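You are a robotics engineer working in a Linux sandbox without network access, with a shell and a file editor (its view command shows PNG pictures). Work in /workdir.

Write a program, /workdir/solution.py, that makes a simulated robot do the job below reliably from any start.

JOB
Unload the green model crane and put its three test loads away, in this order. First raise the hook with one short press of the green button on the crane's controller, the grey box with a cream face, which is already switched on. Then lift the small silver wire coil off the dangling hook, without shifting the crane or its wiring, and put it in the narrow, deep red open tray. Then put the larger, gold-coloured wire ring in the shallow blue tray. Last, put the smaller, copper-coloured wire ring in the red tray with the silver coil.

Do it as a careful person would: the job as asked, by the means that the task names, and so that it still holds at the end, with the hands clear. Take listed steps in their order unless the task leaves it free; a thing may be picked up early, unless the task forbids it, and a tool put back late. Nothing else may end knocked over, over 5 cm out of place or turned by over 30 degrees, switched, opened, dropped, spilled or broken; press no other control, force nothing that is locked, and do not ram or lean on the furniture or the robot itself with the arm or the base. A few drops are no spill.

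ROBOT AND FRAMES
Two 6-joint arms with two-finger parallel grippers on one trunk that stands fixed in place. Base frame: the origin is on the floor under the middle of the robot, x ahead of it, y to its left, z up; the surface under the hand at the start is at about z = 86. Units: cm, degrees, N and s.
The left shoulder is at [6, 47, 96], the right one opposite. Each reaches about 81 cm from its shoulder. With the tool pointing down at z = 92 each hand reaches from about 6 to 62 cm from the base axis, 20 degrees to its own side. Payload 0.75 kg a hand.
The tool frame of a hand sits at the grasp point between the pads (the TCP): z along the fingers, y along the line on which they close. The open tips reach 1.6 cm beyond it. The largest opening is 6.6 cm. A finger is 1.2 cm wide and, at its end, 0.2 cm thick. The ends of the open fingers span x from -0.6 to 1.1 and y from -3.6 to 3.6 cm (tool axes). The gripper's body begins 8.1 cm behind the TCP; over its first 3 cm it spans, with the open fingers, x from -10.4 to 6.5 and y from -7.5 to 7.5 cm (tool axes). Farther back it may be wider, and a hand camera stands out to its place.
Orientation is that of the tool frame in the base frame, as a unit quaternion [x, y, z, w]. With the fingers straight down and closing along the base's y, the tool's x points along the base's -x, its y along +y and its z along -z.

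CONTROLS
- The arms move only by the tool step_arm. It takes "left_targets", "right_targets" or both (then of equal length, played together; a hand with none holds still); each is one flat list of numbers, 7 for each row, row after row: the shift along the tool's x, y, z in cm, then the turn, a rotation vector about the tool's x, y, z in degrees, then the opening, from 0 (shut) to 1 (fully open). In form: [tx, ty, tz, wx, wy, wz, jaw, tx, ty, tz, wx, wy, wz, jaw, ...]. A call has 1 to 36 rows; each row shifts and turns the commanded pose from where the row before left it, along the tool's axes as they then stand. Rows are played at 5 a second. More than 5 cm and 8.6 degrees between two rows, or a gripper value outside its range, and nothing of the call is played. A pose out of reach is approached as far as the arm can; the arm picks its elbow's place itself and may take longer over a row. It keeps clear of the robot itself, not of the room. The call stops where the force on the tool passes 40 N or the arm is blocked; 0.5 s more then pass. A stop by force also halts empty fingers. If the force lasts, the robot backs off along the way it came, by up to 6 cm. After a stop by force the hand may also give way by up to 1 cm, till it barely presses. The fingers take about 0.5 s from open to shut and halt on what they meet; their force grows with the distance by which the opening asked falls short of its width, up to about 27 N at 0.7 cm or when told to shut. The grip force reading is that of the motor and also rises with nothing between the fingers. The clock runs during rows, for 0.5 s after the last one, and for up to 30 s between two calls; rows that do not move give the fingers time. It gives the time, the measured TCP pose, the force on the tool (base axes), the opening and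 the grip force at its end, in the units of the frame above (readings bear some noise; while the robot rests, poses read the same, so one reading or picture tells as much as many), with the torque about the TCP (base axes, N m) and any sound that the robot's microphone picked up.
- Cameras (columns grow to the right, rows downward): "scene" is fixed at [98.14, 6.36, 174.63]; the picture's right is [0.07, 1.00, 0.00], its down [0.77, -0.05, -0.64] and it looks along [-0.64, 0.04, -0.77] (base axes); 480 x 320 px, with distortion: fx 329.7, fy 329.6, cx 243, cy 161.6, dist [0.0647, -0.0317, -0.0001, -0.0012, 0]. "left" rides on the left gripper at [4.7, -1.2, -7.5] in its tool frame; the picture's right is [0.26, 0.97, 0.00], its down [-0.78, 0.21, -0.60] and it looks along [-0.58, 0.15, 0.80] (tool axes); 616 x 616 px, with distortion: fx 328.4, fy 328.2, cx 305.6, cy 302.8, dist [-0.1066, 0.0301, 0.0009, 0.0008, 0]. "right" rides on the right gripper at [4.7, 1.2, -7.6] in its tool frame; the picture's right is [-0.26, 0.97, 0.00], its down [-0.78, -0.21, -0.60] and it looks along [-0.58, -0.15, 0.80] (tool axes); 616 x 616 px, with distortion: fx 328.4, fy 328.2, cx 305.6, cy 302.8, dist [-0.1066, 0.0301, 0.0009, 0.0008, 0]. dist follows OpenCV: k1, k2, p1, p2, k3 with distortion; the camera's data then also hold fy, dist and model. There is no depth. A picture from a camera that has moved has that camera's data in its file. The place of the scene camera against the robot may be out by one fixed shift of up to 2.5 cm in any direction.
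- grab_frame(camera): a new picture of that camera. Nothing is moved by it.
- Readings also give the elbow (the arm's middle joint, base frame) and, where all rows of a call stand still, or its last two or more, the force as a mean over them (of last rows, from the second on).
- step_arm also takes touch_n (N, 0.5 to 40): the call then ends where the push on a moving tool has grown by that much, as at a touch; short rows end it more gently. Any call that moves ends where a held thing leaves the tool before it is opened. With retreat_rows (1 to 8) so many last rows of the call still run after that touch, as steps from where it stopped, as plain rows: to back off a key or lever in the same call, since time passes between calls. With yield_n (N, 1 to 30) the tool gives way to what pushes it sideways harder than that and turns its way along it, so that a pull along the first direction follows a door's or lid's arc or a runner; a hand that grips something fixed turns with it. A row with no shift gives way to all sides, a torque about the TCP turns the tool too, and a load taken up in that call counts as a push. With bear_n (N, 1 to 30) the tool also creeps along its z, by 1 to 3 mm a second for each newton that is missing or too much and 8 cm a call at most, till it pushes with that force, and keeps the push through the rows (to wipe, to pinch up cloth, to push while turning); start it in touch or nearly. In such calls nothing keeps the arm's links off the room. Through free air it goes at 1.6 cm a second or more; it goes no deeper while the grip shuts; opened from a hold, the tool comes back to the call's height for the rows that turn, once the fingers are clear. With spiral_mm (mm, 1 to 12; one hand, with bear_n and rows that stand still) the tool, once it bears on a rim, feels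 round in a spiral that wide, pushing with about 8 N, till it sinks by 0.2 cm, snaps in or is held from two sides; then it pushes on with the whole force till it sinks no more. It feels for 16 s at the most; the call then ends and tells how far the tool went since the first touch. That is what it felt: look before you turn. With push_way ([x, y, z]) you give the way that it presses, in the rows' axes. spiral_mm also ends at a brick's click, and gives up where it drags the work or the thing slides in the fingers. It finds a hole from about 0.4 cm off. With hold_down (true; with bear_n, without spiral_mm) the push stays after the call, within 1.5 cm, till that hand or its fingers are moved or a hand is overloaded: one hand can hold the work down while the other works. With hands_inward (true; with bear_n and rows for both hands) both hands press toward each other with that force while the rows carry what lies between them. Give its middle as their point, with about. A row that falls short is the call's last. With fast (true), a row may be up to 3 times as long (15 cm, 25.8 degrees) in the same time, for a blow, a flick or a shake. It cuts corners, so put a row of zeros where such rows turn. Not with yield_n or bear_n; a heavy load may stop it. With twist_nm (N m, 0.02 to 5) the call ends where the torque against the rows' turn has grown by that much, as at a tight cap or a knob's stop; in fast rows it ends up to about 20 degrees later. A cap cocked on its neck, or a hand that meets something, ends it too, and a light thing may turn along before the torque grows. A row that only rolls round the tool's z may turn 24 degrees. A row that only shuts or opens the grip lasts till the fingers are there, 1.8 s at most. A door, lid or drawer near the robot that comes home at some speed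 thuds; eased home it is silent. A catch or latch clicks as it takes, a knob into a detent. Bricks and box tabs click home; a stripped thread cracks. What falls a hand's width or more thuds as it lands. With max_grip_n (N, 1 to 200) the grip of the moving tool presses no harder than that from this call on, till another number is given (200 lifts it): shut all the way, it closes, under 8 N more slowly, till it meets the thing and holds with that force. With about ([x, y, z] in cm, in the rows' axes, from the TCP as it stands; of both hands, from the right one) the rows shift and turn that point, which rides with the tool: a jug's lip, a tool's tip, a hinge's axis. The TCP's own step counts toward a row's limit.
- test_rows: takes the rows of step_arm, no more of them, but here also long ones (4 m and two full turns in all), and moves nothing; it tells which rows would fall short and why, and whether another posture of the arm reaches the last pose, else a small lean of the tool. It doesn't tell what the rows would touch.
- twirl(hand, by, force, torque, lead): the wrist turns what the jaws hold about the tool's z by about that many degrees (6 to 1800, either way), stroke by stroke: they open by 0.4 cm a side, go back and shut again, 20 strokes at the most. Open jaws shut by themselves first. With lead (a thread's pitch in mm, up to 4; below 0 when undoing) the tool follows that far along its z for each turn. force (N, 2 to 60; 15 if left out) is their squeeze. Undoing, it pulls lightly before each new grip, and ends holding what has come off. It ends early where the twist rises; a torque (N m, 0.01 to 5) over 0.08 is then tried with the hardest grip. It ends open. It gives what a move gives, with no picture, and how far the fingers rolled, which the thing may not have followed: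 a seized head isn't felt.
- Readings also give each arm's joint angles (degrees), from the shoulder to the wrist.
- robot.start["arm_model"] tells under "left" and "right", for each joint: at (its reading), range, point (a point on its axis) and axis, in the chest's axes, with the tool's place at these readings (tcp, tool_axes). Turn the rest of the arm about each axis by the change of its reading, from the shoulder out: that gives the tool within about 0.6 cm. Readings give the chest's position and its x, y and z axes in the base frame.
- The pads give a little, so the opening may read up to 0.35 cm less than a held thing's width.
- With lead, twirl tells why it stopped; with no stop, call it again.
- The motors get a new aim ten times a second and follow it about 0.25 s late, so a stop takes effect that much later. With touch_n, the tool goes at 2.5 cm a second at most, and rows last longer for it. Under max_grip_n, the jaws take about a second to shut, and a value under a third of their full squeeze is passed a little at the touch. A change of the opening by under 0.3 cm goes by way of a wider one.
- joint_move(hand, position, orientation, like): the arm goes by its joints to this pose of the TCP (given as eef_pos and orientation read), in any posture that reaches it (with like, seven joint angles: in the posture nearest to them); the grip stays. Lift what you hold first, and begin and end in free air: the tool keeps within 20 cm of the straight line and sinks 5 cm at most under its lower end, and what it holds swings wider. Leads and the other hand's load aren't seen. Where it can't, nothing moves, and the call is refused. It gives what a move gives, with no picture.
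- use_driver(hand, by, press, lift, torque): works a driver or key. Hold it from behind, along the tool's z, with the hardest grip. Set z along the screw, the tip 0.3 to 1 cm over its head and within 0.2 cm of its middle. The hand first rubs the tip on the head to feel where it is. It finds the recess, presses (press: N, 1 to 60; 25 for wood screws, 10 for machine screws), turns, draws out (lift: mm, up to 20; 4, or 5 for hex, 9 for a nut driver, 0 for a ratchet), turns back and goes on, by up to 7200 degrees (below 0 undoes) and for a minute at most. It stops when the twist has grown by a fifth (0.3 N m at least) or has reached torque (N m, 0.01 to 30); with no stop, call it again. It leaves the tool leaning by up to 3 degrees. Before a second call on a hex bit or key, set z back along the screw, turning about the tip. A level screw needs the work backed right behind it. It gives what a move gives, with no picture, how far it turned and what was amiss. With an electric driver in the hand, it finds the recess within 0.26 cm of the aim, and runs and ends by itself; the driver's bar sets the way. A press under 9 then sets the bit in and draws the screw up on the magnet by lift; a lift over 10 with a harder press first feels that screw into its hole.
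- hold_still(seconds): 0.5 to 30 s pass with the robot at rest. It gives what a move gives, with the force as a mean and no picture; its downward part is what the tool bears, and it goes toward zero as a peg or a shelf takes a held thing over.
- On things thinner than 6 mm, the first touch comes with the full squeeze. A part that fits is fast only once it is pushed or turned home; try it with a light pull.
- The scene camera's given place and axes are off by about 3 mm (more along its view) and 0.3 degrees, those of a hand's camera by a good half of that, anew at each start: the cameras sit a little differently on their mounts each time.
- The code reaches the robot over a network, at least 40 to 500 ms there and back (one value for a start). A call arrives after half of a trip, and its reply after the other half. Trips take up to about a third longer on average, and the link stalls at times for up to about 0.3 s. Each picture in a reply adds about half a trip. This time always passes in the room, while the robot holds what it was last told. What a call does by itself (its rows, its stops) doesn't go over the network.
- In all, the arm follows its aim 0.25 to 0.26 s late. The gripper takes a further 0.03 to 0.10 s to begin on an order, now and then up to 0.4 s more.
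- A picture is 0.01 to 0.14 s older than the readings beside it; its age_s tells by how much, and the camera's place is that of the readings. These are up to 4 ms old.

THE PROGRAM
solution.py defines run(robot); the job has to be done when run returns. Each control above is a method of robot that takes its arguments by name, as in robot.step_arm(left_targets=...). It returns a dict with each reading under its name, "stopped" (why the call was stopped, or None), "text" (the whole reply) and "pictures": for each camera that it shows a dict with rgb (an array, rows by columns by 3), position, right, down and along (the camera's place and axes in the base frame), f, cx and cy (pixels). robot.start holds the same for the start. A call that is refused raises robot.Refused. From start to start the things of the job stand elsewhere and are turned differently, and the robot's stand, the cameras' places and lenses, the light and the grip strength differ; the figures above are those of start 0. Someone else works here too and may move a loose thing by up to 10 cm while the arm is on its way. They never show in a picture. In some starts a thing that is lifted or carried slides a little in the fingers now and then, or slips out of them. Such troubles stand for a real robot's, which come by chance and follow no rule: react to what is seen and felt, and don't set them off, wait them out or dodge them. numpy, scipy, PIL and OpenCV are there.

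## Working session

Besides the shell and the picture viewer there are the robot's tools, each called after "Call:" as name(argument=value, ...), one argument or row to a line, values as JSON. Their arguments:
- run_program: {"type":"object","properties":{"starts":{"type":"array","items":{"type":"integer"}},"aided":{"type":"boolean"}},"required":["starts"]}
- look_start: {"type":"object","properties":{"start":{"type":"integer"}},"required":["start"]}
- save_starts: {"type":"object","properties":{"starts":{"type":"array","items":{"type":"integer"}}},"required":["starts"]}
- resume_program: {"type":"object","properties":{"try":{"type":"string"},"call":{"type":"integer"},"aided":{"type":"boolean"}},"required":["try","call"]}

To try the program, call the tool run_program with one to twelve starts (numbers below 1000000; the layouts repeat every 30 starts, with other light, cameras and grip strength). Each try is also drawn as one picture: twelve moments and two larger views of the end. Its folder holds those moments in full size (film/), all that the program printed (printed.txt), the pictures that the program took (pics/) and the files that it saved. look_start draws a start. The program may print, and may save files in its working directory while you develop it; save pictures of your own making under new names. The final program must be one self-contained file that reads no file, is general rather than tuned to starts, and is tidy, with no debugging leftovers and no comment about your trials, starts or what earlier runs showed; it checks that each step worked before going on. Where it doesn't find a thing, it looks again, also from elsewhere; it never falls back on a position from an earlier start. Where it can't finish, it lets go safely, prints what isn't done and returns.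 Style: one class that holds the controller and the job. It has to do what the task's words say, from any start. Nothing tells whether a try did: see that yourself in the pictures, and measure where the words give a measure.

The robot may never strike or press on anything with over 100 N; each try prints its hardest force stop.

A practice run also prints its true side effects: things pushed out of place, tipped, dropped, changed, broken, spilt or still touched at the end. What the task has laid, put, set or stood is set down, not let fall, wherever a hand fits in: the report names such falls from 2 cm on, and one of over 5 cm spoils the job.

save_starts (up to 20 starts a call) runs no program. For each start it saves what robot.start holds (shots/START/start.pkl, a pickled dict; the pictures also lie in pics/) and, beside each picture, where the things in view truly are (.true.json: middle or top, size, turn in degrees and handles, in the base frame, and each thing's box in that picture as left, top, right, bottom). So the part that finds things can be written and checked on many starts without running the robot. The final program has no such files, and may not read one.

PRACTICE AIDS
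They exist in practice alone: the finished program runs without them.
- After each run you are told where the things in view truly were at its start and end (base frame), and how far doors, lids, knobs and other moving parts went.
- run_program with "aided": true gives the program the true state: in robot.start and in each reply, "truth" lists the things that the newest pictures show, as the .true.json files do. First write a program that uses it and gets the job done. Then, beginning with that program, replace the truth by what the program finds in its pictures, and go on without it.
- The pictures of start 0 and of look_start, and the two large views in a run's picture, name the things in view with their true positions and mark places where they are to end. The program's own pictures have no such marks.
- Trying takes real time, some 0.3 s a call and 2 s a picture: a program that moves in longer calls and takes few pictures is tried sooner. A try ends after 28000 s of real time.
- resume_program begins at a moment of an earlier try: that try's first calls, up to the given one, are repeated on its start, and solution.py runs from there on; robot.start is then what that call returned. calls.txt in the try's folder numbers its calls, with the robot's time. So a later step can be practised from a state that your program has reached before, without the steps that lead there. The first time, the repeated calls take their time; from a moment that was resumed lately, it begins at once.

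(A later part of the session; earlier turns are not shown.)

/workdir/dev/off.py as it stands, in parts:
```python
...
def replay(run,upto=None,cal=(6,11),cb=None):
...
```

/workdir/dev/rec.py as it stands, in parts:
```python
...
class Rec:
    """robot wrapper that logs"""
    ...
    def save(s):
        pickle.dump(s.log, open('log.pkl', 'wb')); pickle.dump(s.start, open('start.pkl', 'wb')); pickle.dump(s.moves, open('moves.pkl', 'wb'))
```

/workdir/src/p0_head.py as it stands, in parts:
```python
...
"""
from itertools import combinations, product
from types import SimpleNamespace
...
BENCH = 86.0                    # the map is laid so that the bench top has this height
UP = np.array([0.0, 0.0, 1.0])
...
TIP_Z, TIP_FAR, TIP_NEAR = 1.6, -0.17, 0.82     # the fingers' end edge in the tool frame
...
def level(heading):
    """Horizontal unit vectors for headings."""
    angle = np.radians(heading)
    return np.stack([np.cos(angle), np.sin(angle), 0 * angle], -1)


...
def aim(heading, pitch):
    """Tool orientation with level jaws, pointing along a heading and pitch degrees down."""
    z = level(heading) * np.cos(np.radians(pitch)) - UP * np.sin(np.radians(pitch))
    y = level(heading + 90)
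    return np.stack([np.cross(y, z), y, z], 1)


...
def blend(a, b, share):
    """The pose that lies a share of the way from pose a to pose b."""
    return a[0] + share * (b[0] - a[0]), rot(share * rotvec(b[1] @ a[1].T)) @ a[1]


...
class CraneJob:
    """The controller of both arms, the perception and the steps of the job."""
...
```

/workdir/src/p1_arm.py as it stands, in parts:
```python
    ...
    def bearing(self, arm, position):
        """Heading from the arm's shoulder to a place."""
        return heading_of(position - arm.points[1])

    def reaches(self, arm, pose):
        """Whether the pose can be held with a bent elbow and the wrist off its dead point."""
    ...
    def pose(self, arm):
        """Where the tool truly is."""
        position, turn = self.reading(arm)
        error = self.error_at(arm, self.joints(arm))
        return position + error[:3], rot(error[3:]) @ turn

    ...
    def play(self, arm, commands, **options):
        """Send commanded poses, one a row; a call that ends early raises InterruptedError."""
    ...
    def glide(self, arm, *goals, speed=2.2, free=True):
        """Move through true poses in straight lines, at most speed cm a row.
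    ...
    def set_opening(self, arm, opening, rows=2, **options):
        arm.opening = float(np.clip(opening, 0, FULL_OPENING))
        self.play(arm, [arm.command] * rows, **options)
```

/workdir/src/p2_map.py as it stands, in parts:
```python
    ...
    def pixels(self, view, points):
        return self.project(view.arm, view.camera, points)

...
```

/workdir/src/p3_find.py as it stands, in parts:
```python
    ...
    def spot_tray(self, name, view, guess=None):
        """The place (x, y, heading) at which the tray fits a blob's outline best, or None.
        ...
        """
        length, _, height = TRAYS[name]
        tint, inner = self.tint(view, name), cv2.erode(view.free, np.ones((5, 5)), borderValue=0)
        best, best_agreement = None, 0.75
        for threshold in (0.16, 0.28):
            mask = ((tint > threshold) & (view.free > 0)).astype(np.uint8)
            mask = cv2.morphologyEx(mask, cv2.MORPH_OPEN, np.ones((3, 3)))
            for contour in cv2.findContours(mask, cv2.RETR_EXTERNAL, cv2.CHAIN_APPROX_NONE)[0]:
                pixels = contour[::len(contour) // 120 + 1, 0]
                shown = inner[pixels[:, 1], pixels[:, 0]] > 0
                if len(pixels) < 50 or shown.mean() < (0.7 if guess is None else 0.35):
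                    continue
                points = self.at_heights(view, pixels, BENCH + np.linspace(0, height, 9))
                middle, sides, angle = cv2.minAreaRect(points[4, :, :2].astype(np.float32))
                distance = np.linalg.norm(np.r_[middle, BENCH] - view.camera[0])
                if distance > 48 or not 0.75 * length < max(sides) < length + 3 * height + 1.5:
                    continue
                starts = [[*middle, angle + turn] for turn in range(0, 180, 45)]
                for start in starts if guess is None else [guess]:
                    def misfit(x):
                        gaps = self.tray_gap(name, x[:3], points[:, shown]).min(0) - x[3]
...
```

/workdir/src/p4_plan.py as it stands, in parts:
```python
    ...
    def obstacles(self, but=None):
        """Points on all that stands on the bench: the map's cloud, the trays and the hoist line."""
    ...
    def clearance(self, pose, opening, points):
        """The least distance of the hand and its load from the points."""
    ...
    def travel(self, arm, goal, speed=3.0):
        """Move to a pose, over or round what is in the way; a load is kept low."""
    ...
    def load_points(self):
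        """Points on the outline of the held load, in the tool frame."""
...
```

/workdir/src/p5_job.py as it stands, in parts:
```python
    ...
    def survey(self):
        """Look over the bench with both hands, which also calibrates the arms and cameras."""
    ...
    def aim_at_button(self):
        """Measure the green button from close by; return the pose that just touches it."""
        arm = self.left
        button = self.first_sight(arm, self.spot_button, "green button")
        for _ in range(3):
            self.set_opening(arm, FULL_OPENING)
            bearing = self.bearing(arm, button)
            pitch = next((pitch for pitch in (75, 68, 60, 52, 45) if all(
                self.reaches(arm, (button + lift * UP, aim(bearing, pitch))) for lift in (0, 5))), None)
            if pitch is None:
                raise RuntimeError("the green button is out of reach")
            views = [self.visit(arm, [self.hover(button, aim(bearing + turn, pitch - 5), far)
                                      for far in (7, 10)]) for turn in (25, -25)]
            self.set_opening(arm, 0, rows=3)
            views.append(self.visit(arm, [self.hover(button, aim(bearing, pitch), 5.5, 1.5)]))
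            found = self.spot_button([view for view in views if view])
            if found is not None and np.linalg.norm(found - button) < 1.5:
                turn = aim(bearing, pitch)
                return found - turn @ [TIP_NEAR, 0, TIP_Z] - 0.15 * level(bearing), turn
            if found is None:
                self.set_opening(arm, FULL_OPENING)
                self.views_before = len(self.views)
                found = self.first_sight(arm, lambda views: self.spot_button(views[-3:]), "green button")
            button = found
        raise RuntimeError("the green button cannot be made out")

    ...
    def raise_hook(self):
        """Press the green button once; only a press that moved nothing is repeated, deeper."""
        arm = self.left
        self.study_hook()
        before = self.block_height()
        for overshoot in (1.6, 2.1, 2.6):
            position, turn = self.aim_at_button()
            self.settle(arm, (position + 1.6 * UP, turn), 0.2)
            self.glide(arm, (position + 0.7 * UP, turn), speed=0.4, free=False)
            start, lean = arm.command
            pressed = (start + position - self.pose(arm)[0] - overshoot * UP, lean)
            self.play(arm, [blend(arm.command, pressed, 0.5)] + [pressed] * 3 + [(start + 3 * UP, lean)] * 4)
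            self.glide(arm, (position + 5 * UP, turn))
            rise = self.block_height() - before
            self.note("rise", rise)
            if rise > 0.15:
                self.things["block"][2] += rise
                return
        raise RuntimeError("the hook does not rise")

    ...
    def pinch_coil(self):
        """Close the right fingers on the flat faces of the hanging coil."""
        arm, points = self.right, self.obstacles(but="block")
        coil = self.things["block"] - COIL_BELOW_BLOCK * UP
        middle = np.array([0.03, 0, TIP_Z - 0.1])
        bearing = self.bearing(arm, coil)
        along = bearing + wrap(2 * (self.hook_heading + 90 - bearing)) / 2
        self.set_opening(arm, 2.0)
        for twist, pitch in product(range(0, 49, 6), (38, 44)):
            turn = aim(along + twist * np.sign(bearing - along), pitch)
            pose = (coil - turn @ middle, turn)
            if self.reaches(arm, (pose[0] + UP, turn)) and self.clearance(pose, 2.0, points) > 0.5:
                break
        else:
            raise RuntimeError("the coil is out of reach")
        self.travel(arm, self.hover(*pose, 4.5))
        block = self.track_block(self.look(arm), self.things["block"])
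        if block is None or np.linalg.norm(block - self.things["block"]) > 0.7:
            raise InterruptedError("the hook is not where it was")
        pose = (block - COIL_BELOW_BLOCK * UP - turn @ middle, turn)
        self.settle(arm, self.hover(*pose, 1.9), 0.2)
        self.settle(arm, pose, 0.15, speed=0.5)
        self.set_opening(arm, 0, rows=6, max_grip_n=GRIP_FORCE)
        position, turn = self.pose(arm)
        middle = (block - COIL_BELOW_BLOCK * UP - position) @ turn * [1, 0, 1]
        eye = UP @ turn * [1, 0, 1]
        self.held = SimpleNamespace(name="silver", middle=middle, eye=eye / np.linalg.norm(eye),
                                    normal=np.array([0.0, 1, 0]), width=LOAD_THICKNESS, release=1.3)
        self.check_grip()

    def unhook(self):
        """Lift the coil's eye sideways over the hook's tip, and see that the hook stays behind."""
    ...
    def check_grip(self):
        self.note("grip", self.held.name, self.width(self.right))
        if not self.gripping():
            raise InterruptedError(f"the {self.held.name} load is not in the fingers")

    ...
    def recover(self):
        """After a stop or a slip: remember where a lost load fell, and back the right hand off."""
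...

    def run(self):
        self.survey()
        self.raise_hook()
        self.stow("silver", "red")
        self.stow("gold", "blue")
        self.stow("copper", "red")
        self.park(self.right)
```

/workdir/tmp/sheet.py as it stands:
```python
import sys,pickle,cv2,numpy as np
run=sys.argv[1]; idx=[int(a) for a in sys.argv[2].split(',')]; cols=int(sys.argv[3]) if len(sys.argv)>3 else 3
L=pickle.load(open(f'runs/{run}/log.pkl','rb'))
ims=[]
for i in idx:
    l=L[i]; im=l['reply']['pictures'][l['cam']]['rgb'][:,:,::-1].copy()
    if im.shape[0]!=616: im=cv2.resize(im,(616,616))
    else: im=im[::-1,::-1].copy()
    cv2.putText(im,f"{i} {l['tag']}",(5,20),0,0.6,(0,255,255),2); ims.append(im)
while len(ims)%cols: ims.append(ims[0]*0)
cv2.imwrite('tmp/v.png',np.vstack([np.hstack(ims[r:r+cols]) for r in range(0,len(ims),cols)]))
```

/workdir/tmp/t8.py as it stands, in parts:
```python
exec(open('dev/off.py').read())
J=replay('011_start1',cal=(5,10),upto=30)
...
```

```bash
cd /workdir; grep -v "grip" runs/012_start1/notes.txt | cut -c1-130; echo; grep -v "grip" runs/012_start8/notes.txt | cut -c1-130
```

```text
57 15 hook [61.46 -5.33 93.81] 154.75074917082196 [np.float64(0.0292460780887081), np.float64(0.5290677556602305)]
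81 20 rise 0.7374606358545321
106 23 unhook [0.03 0.06 0.01]
114 23 release 0.07152316956483129 [ 33.87 -11.22  88.76] [12.31 15.76  0.  ]
119 24 tray [ 34.08 -11.02 137.73] [ 34.35 -10.83 136.92]
124 24 release at [-0.04  0.06  0.01]
133 26 located red [ 34.31 -10.88 136.95]
133 26 in tray silver 1.2450000000000003 -1.4648197939950929
138 27 located gold [ 42.25 -21.89 180.  ]
142 28 pick gold [ 42.25 -21.89 180.  ] [ 42.25 -21.89 180.  ] 4.0
150 28 touch [ 0.09  0.01 -0.05]
156 28 release 0.8266343730039689 [31.48 -2.53 88.15] [0. 0. 0.]
162 29 tray [ 31.3   -2.88 163.23] [ 31.37  -2.56 163.08]
167 29 release at [-0.11 -0.08  0.04]
175 31 located blue [ 31.39  -2.54 162.91]
175 31 in tray gold 2.0875000000000004 -2.3787737004007607
180 32 located copper [ 47.39 -11.85 180.  ]
185 33 pick copper [ 47.39 -11.85 180.  ] [ 47.39 -11.85 180.  ] 3.6
192 33 touch [ 0.01 -0.07 -0.08]
198 33 release 0.290151295398287 [ 34.56 -10.71  88.91] [  0.   0. -18.]
201 34 tray [ 34.31 -10.88 136.95] [ 34.4  -10.77 137.03]
206 34 release at [ 0.05  0.02 -0.04]
215 36 located red [ 34.42 -10.83 137.07]
215 36 in tray copper 2.0075000000000003 -1.5646468351804563

63 15 hook [ 62.08 -10.9   93.81] 152.3214906020138 [np.float64(0.3220795659371071), np.float64(0.597329496266246)]
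85 19 rise 0.852076435569245
114 22 unhook [0.02 0.03 0.08]
123 22 release 0.24564409316411284 [ 43.43 -15.74  88.91] [ -9.05 -18.49  47.5 ]
128 23 tray [ 43.46 -15.64 179.31] [ 43.67 -15.86 179.47]
135 23 release at [-0.04 -0.08 -0.07]
146 25 located red [ 43.66 -15.84 180.  ]
146 25 in tray silver 1.5675000000000003 -1.4256813128625698
151 26 located gold [ 42.76 -27.22 180.  ]
156 27 pick gold [ 42.76 -27.22 180.  ] [ 42.76 -27.22 180.  ] 4.0
162 27 touch [ 0.05  0.02 -0.08]
168 27 release 0.8458523840643164 [ 34.79 -28.03  88.16] [ 0.  0. 12.]
172 28 tray [ 34.56 -28.29 161.71] [ 34.71 -28.35 161.18]
177 28 release at [ 0.03 -0.01  0.16]
186 30 located blue [ 34.69 -28.4  161.11]
186 30 in tray gold 2.0850000000000004 -2.4256312356709913
191 31 located copper [ 47.86 -17.39 180.  ]
198 32 pick copper [ 47.86 -17.39 180.  ] [ 47.86 -17.39 180.  ] 3.6
207 32 touch [-0.   -0.05 -0.04]
213 32 release 0.275150721999851 [ 43.61 -15.46  88.9 ] [-0.  0. 60.]
221 33 tray [ 43.66 -15.84 180.  ] None
226 34 located red [ 43.65 -15.88 179.78]
226 34 release 0.27678959464057495 [ 43.61 -15.5   88.9 ] [ 0. -0. 60.]
230 35 tray [ 43.65 -15.88 179.78] None
235 36 located red [ 43.66 -15.84 179.92]
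235 36 release 0.27588647885444684 [ 43.61 -15.45  88.9 ] [-0. -0. 60.]
240 37 tray [ 43.66 -15.84 179.92] None
245 38 located red [ 43.63 -15.88 179.9 ]
245 38 release 0.275880591801575 [ 43.58 -15.5   88.9 ] [ 0. -0. 60.]
250 39 tray [ 43.63 -15.88 179.9 ] None
255 40 located red [ 43.64 -15.88 179.95]
255 40 release 0.2753873254845043 [ 43.6  -15.49  88.9 ] [-0. -0. 60.]
260 41 tray [ 43.64 -15.88 179.95] None
264 42 located red [ 43.64 -15.88 179.82]
267 42 release 0.276567573315315 [ 43.59 -15.49  88.9 ] [ 0.  0. 60.]
271 43 tray [ 43.64 -15.88 179.82] None
276 44 located red [ 43.65 -15.87 179.95]
276 44 release 0.275458636362899 [ 43.6  -15.49  88.9 ] [-0. -0. 60.]
280 45 tray [ 43.65 -15.87 179.95] [ 43.72 -15.82 179.23]
286 45 release at [0.06 0.05 0.1 ]
296 47 located red [ 43.68 -15.85 179.85]
296 47 in tray copper 2.0700000000000003 -1.6207546279332183
```

View /workdir/runs/012_start8/film.png

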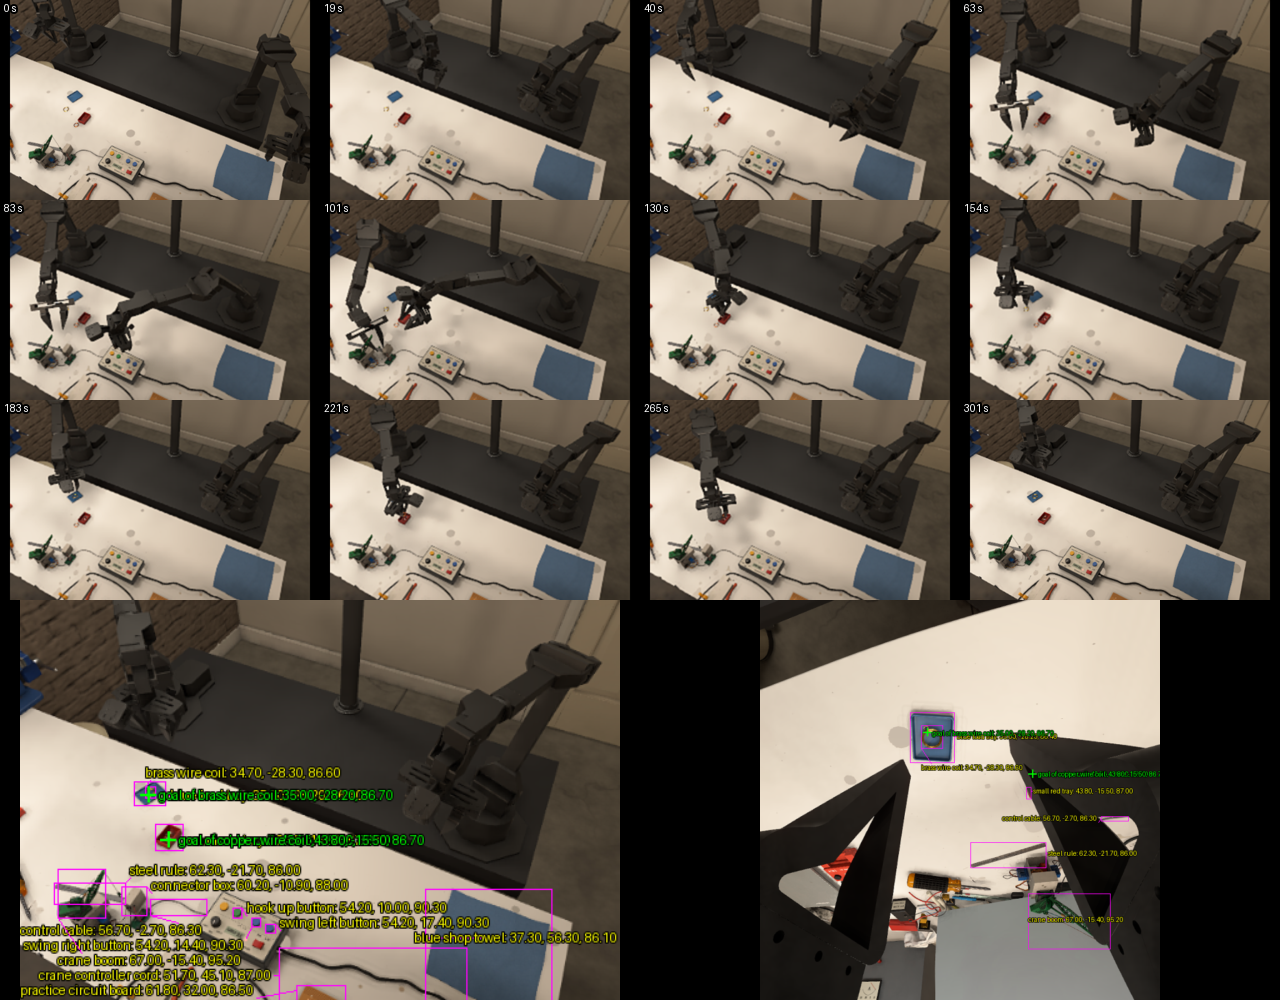

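```bash
cd /workdir; python tmp/sheet.py 012_start8 32,45,46 3
```

```text
(no output)
```

View /workdir/tmp/v.png

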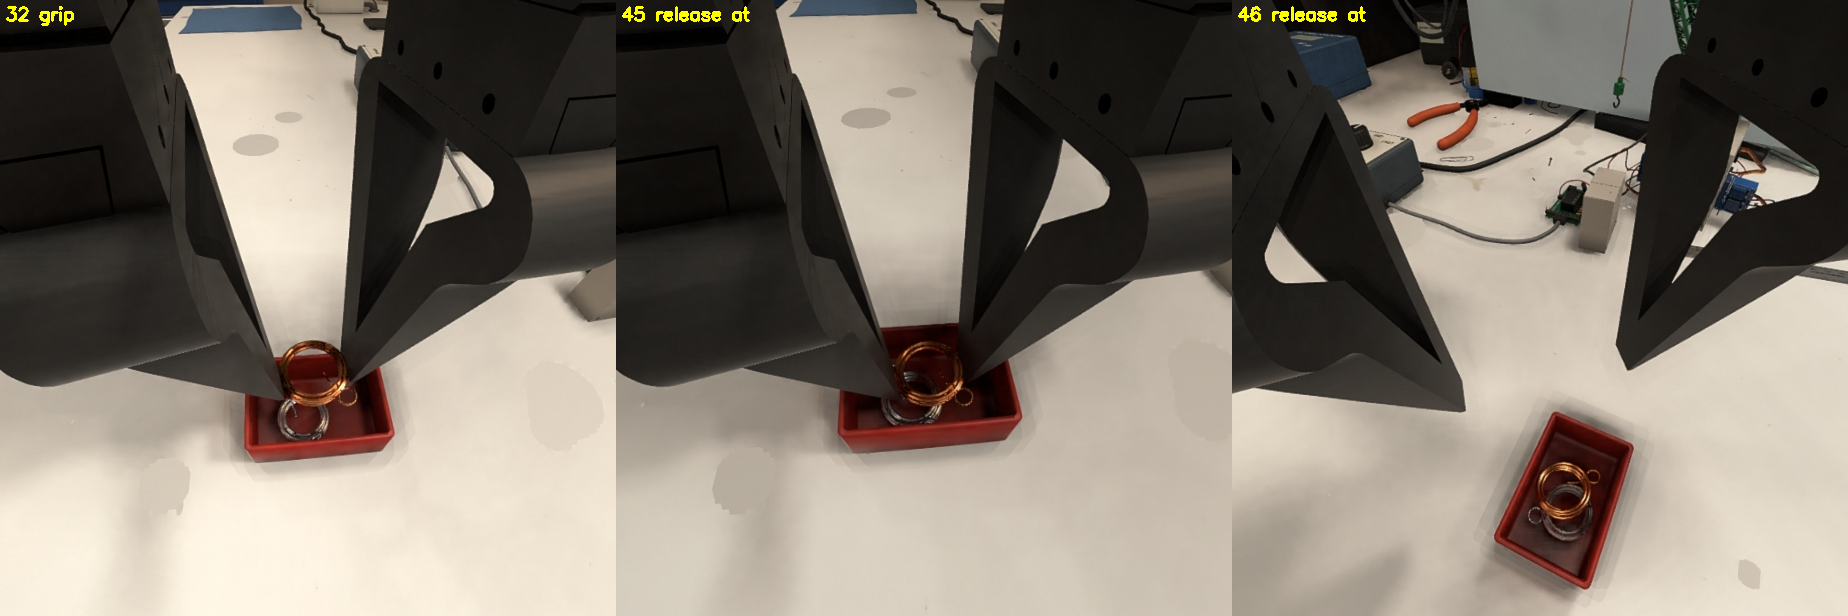

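```bash
cd /workdir; cat > dev/ed.py <<'E'
def sub(path, old, new, n=1):
    s=open(path).read(); assert s.count(old)>=1,(path,old); s=s.replace(old,new) if n==0 else s.replace(old,new,n); open(path,'w').write(s)
def between(path, a, b, new):
    s=open(path).read(); i=s.index(a); j=len(s) if b is None else s.index(b,i+1); open(path,'w').write(s[:i]+new+s[j:])
P0,P1,P2,P3,P4,P5=['src/'+n for n in ('p0_head.py','p1_arm.py','p2_map.py','p3_find.py','p4_plan.py','p5_job.py')]
E
python - <<'E'
exec(open('dev/ed.py').read())
sub(P3,'''                pixels = contour[::len(contour) // 120 + 1, 0]
                shown = inner[pixels[:, 1], pixels[:, 0]] > 0
                if len(pixels) < 50 or shown.mean() < (0.7 if guess is None else 0.35):
                    continue
''','''                pixels, hull = contour[::len(contour) // 120 + 1, 0], cv2.convexHull(contour)
                shown = np.array([inner[row, column] and cv2.pointPolygonTest(hull, (column, row), True) < 2.5
                                  for column, row in pixels.tolist()], bool)
                if len(pixels) < 50 or shown.mean() < (0.7 if guess is None else 0.3):
                    continue
''')
sub(P5,'for overshoot in (1.6, 2.1, 2.6):','for overshoot in (1.8, 2.3, 2.8):')
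sub(P5,'''            self.play(arm, [blend(arm.command, pressed, 0.5)] + [pressed] * 3 + [(start + 3 * UP, lean)] * 4)
''','''            try:
                self.play(arm, [blend(arm.command, pressed, 0.5)] + [pressed] * 4 + [(start + 3 * UP, lean)] * 4)
            except InterruptedError as trouble:
                print(f"The press was cut short: {trouble}")
''')
sub(P5,'''                self.views_before = len(self.views)
''','')
sub(P5,'''        self.check_grip()

    def unhook''','''        self.note("pinch", middle)
        self.check_grip()

    def unhook''')
between(P5,'    def run(self):',None,'''    def let_go(self):
        """Lay a load that is still in the fingers on a free spot of the bench."""
        arm = self.right
        self.recover()
        if not self.held:
            return
        position, points = self.pose(arm)[0], self.obstacles()
        turn = aim(self.bearing(arm, position), 90 if self.held.width > 1 else 70)
        lowest = (np.vstack([self.load_points(), [TIP_NEAR, 0, TIP_Z]]) @ turn.T)[:, 2].min()
        for distance, heading in product((0, 4, 8), (0, 60, -60, 110, -110)):
            spot = np.r_[position[:2], BENCH + 0.2 - lowest] + distance * level(heading)
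            if self.clearance((spot, turn), self.held.release, points) > 1 and self.reaches(arm, (spot, turn)):
                self.travel(arm, (spot + 3 * UP, turn))
                self.glide(arm, (spot, turn), speed=0.5)
                break
        self.set_opening(arm, self.held.release, rows=4)
        self.held = None
        self.recover()

    def run(self):
        """Do the steps in their order, then withdraw both hands."""
        steps = [("raise the hook", self.raise_hook)]
        steps += [(f"put the {name} load in the {tray} tray", partial(self.stow, name, tray))
                  for name, tray in (("silver", "red"), ("gold", "blue"), ("copper", "red"))]
        endings = [partial(self.park, self.right), partial(self.park, self.left)]
        try:
            self.survey()
            while steps:
                steps[0][1]()
                print("Done:", steps.pop(0)[0])
        except Exception as trouble:
            self.note("fail", traceback.format_exc())
            print(f"Stopping: {trouble}. Not done:", "; ".join(words for words, _ in steps))
            endings.insert(0, self.let_go)
        for ending in endings:
            try:
                ending()
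            except (RuntimeError, InterruptedError, self.robot.Refused) as trouble:
                print(f"Could not withdraw: {trouble}")


def run(robot):
    CraneJob(robot).run()
''')
sub(P0,'from itertools import','from functools import partial\nfrom itertools import')
E
cat > dev/ex8.py <<'E'
def run(robot):
    r = Rec(robot); J = CraneJob(r)
    f = open('notes.txt', 'w')
    def note(*w):
        r.tag = str(w[0]); print('%.0f' % r.last['time_s'], len(r.log), *[round(float(x), 2) if isinstance(x, float) else x for x in w], file=f, flush=True)
    J.note = note
    import builtins
    def quiet(*w):
        note('PRINT', *w)
        if w[0] != 'Done:': builtins.print(*w)
    globals()['print'] = lambda *w, **k: builtins.print(*w, **k) if k else quiet(*w)
    J.run()
    f.close(); r.save()
E
cat > tmp/t9.py <<'E'
exec(open('dev/off.py').read())
def cb(J,i,v):
    if i==31:
        J.held=SimpleNamespace(name='copper',middle=np.array([0.33,0,1.45]),eye=np.array([.8,-.6,0]),normal=np.array([0,0,-1.]),width=2.2,release=3)
    if i in(32,34,36,45):
        print(i,J.spot_tray('red',v,np.array([43.66,-15.84,180])))
J=replay('012_start8',cal=(5,10),upto=46,cb=cb)
E
python tmp/t9.py; python dev/build.py rec ex8
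```

```text
32 [ 43.71 -15.83 179.12]
34 [ 43.77 -15.8  179.19]
36 [ 43.74 -15.8  179.08]
45 [ 43.72 -15.8  178.95]
1391 lines
```

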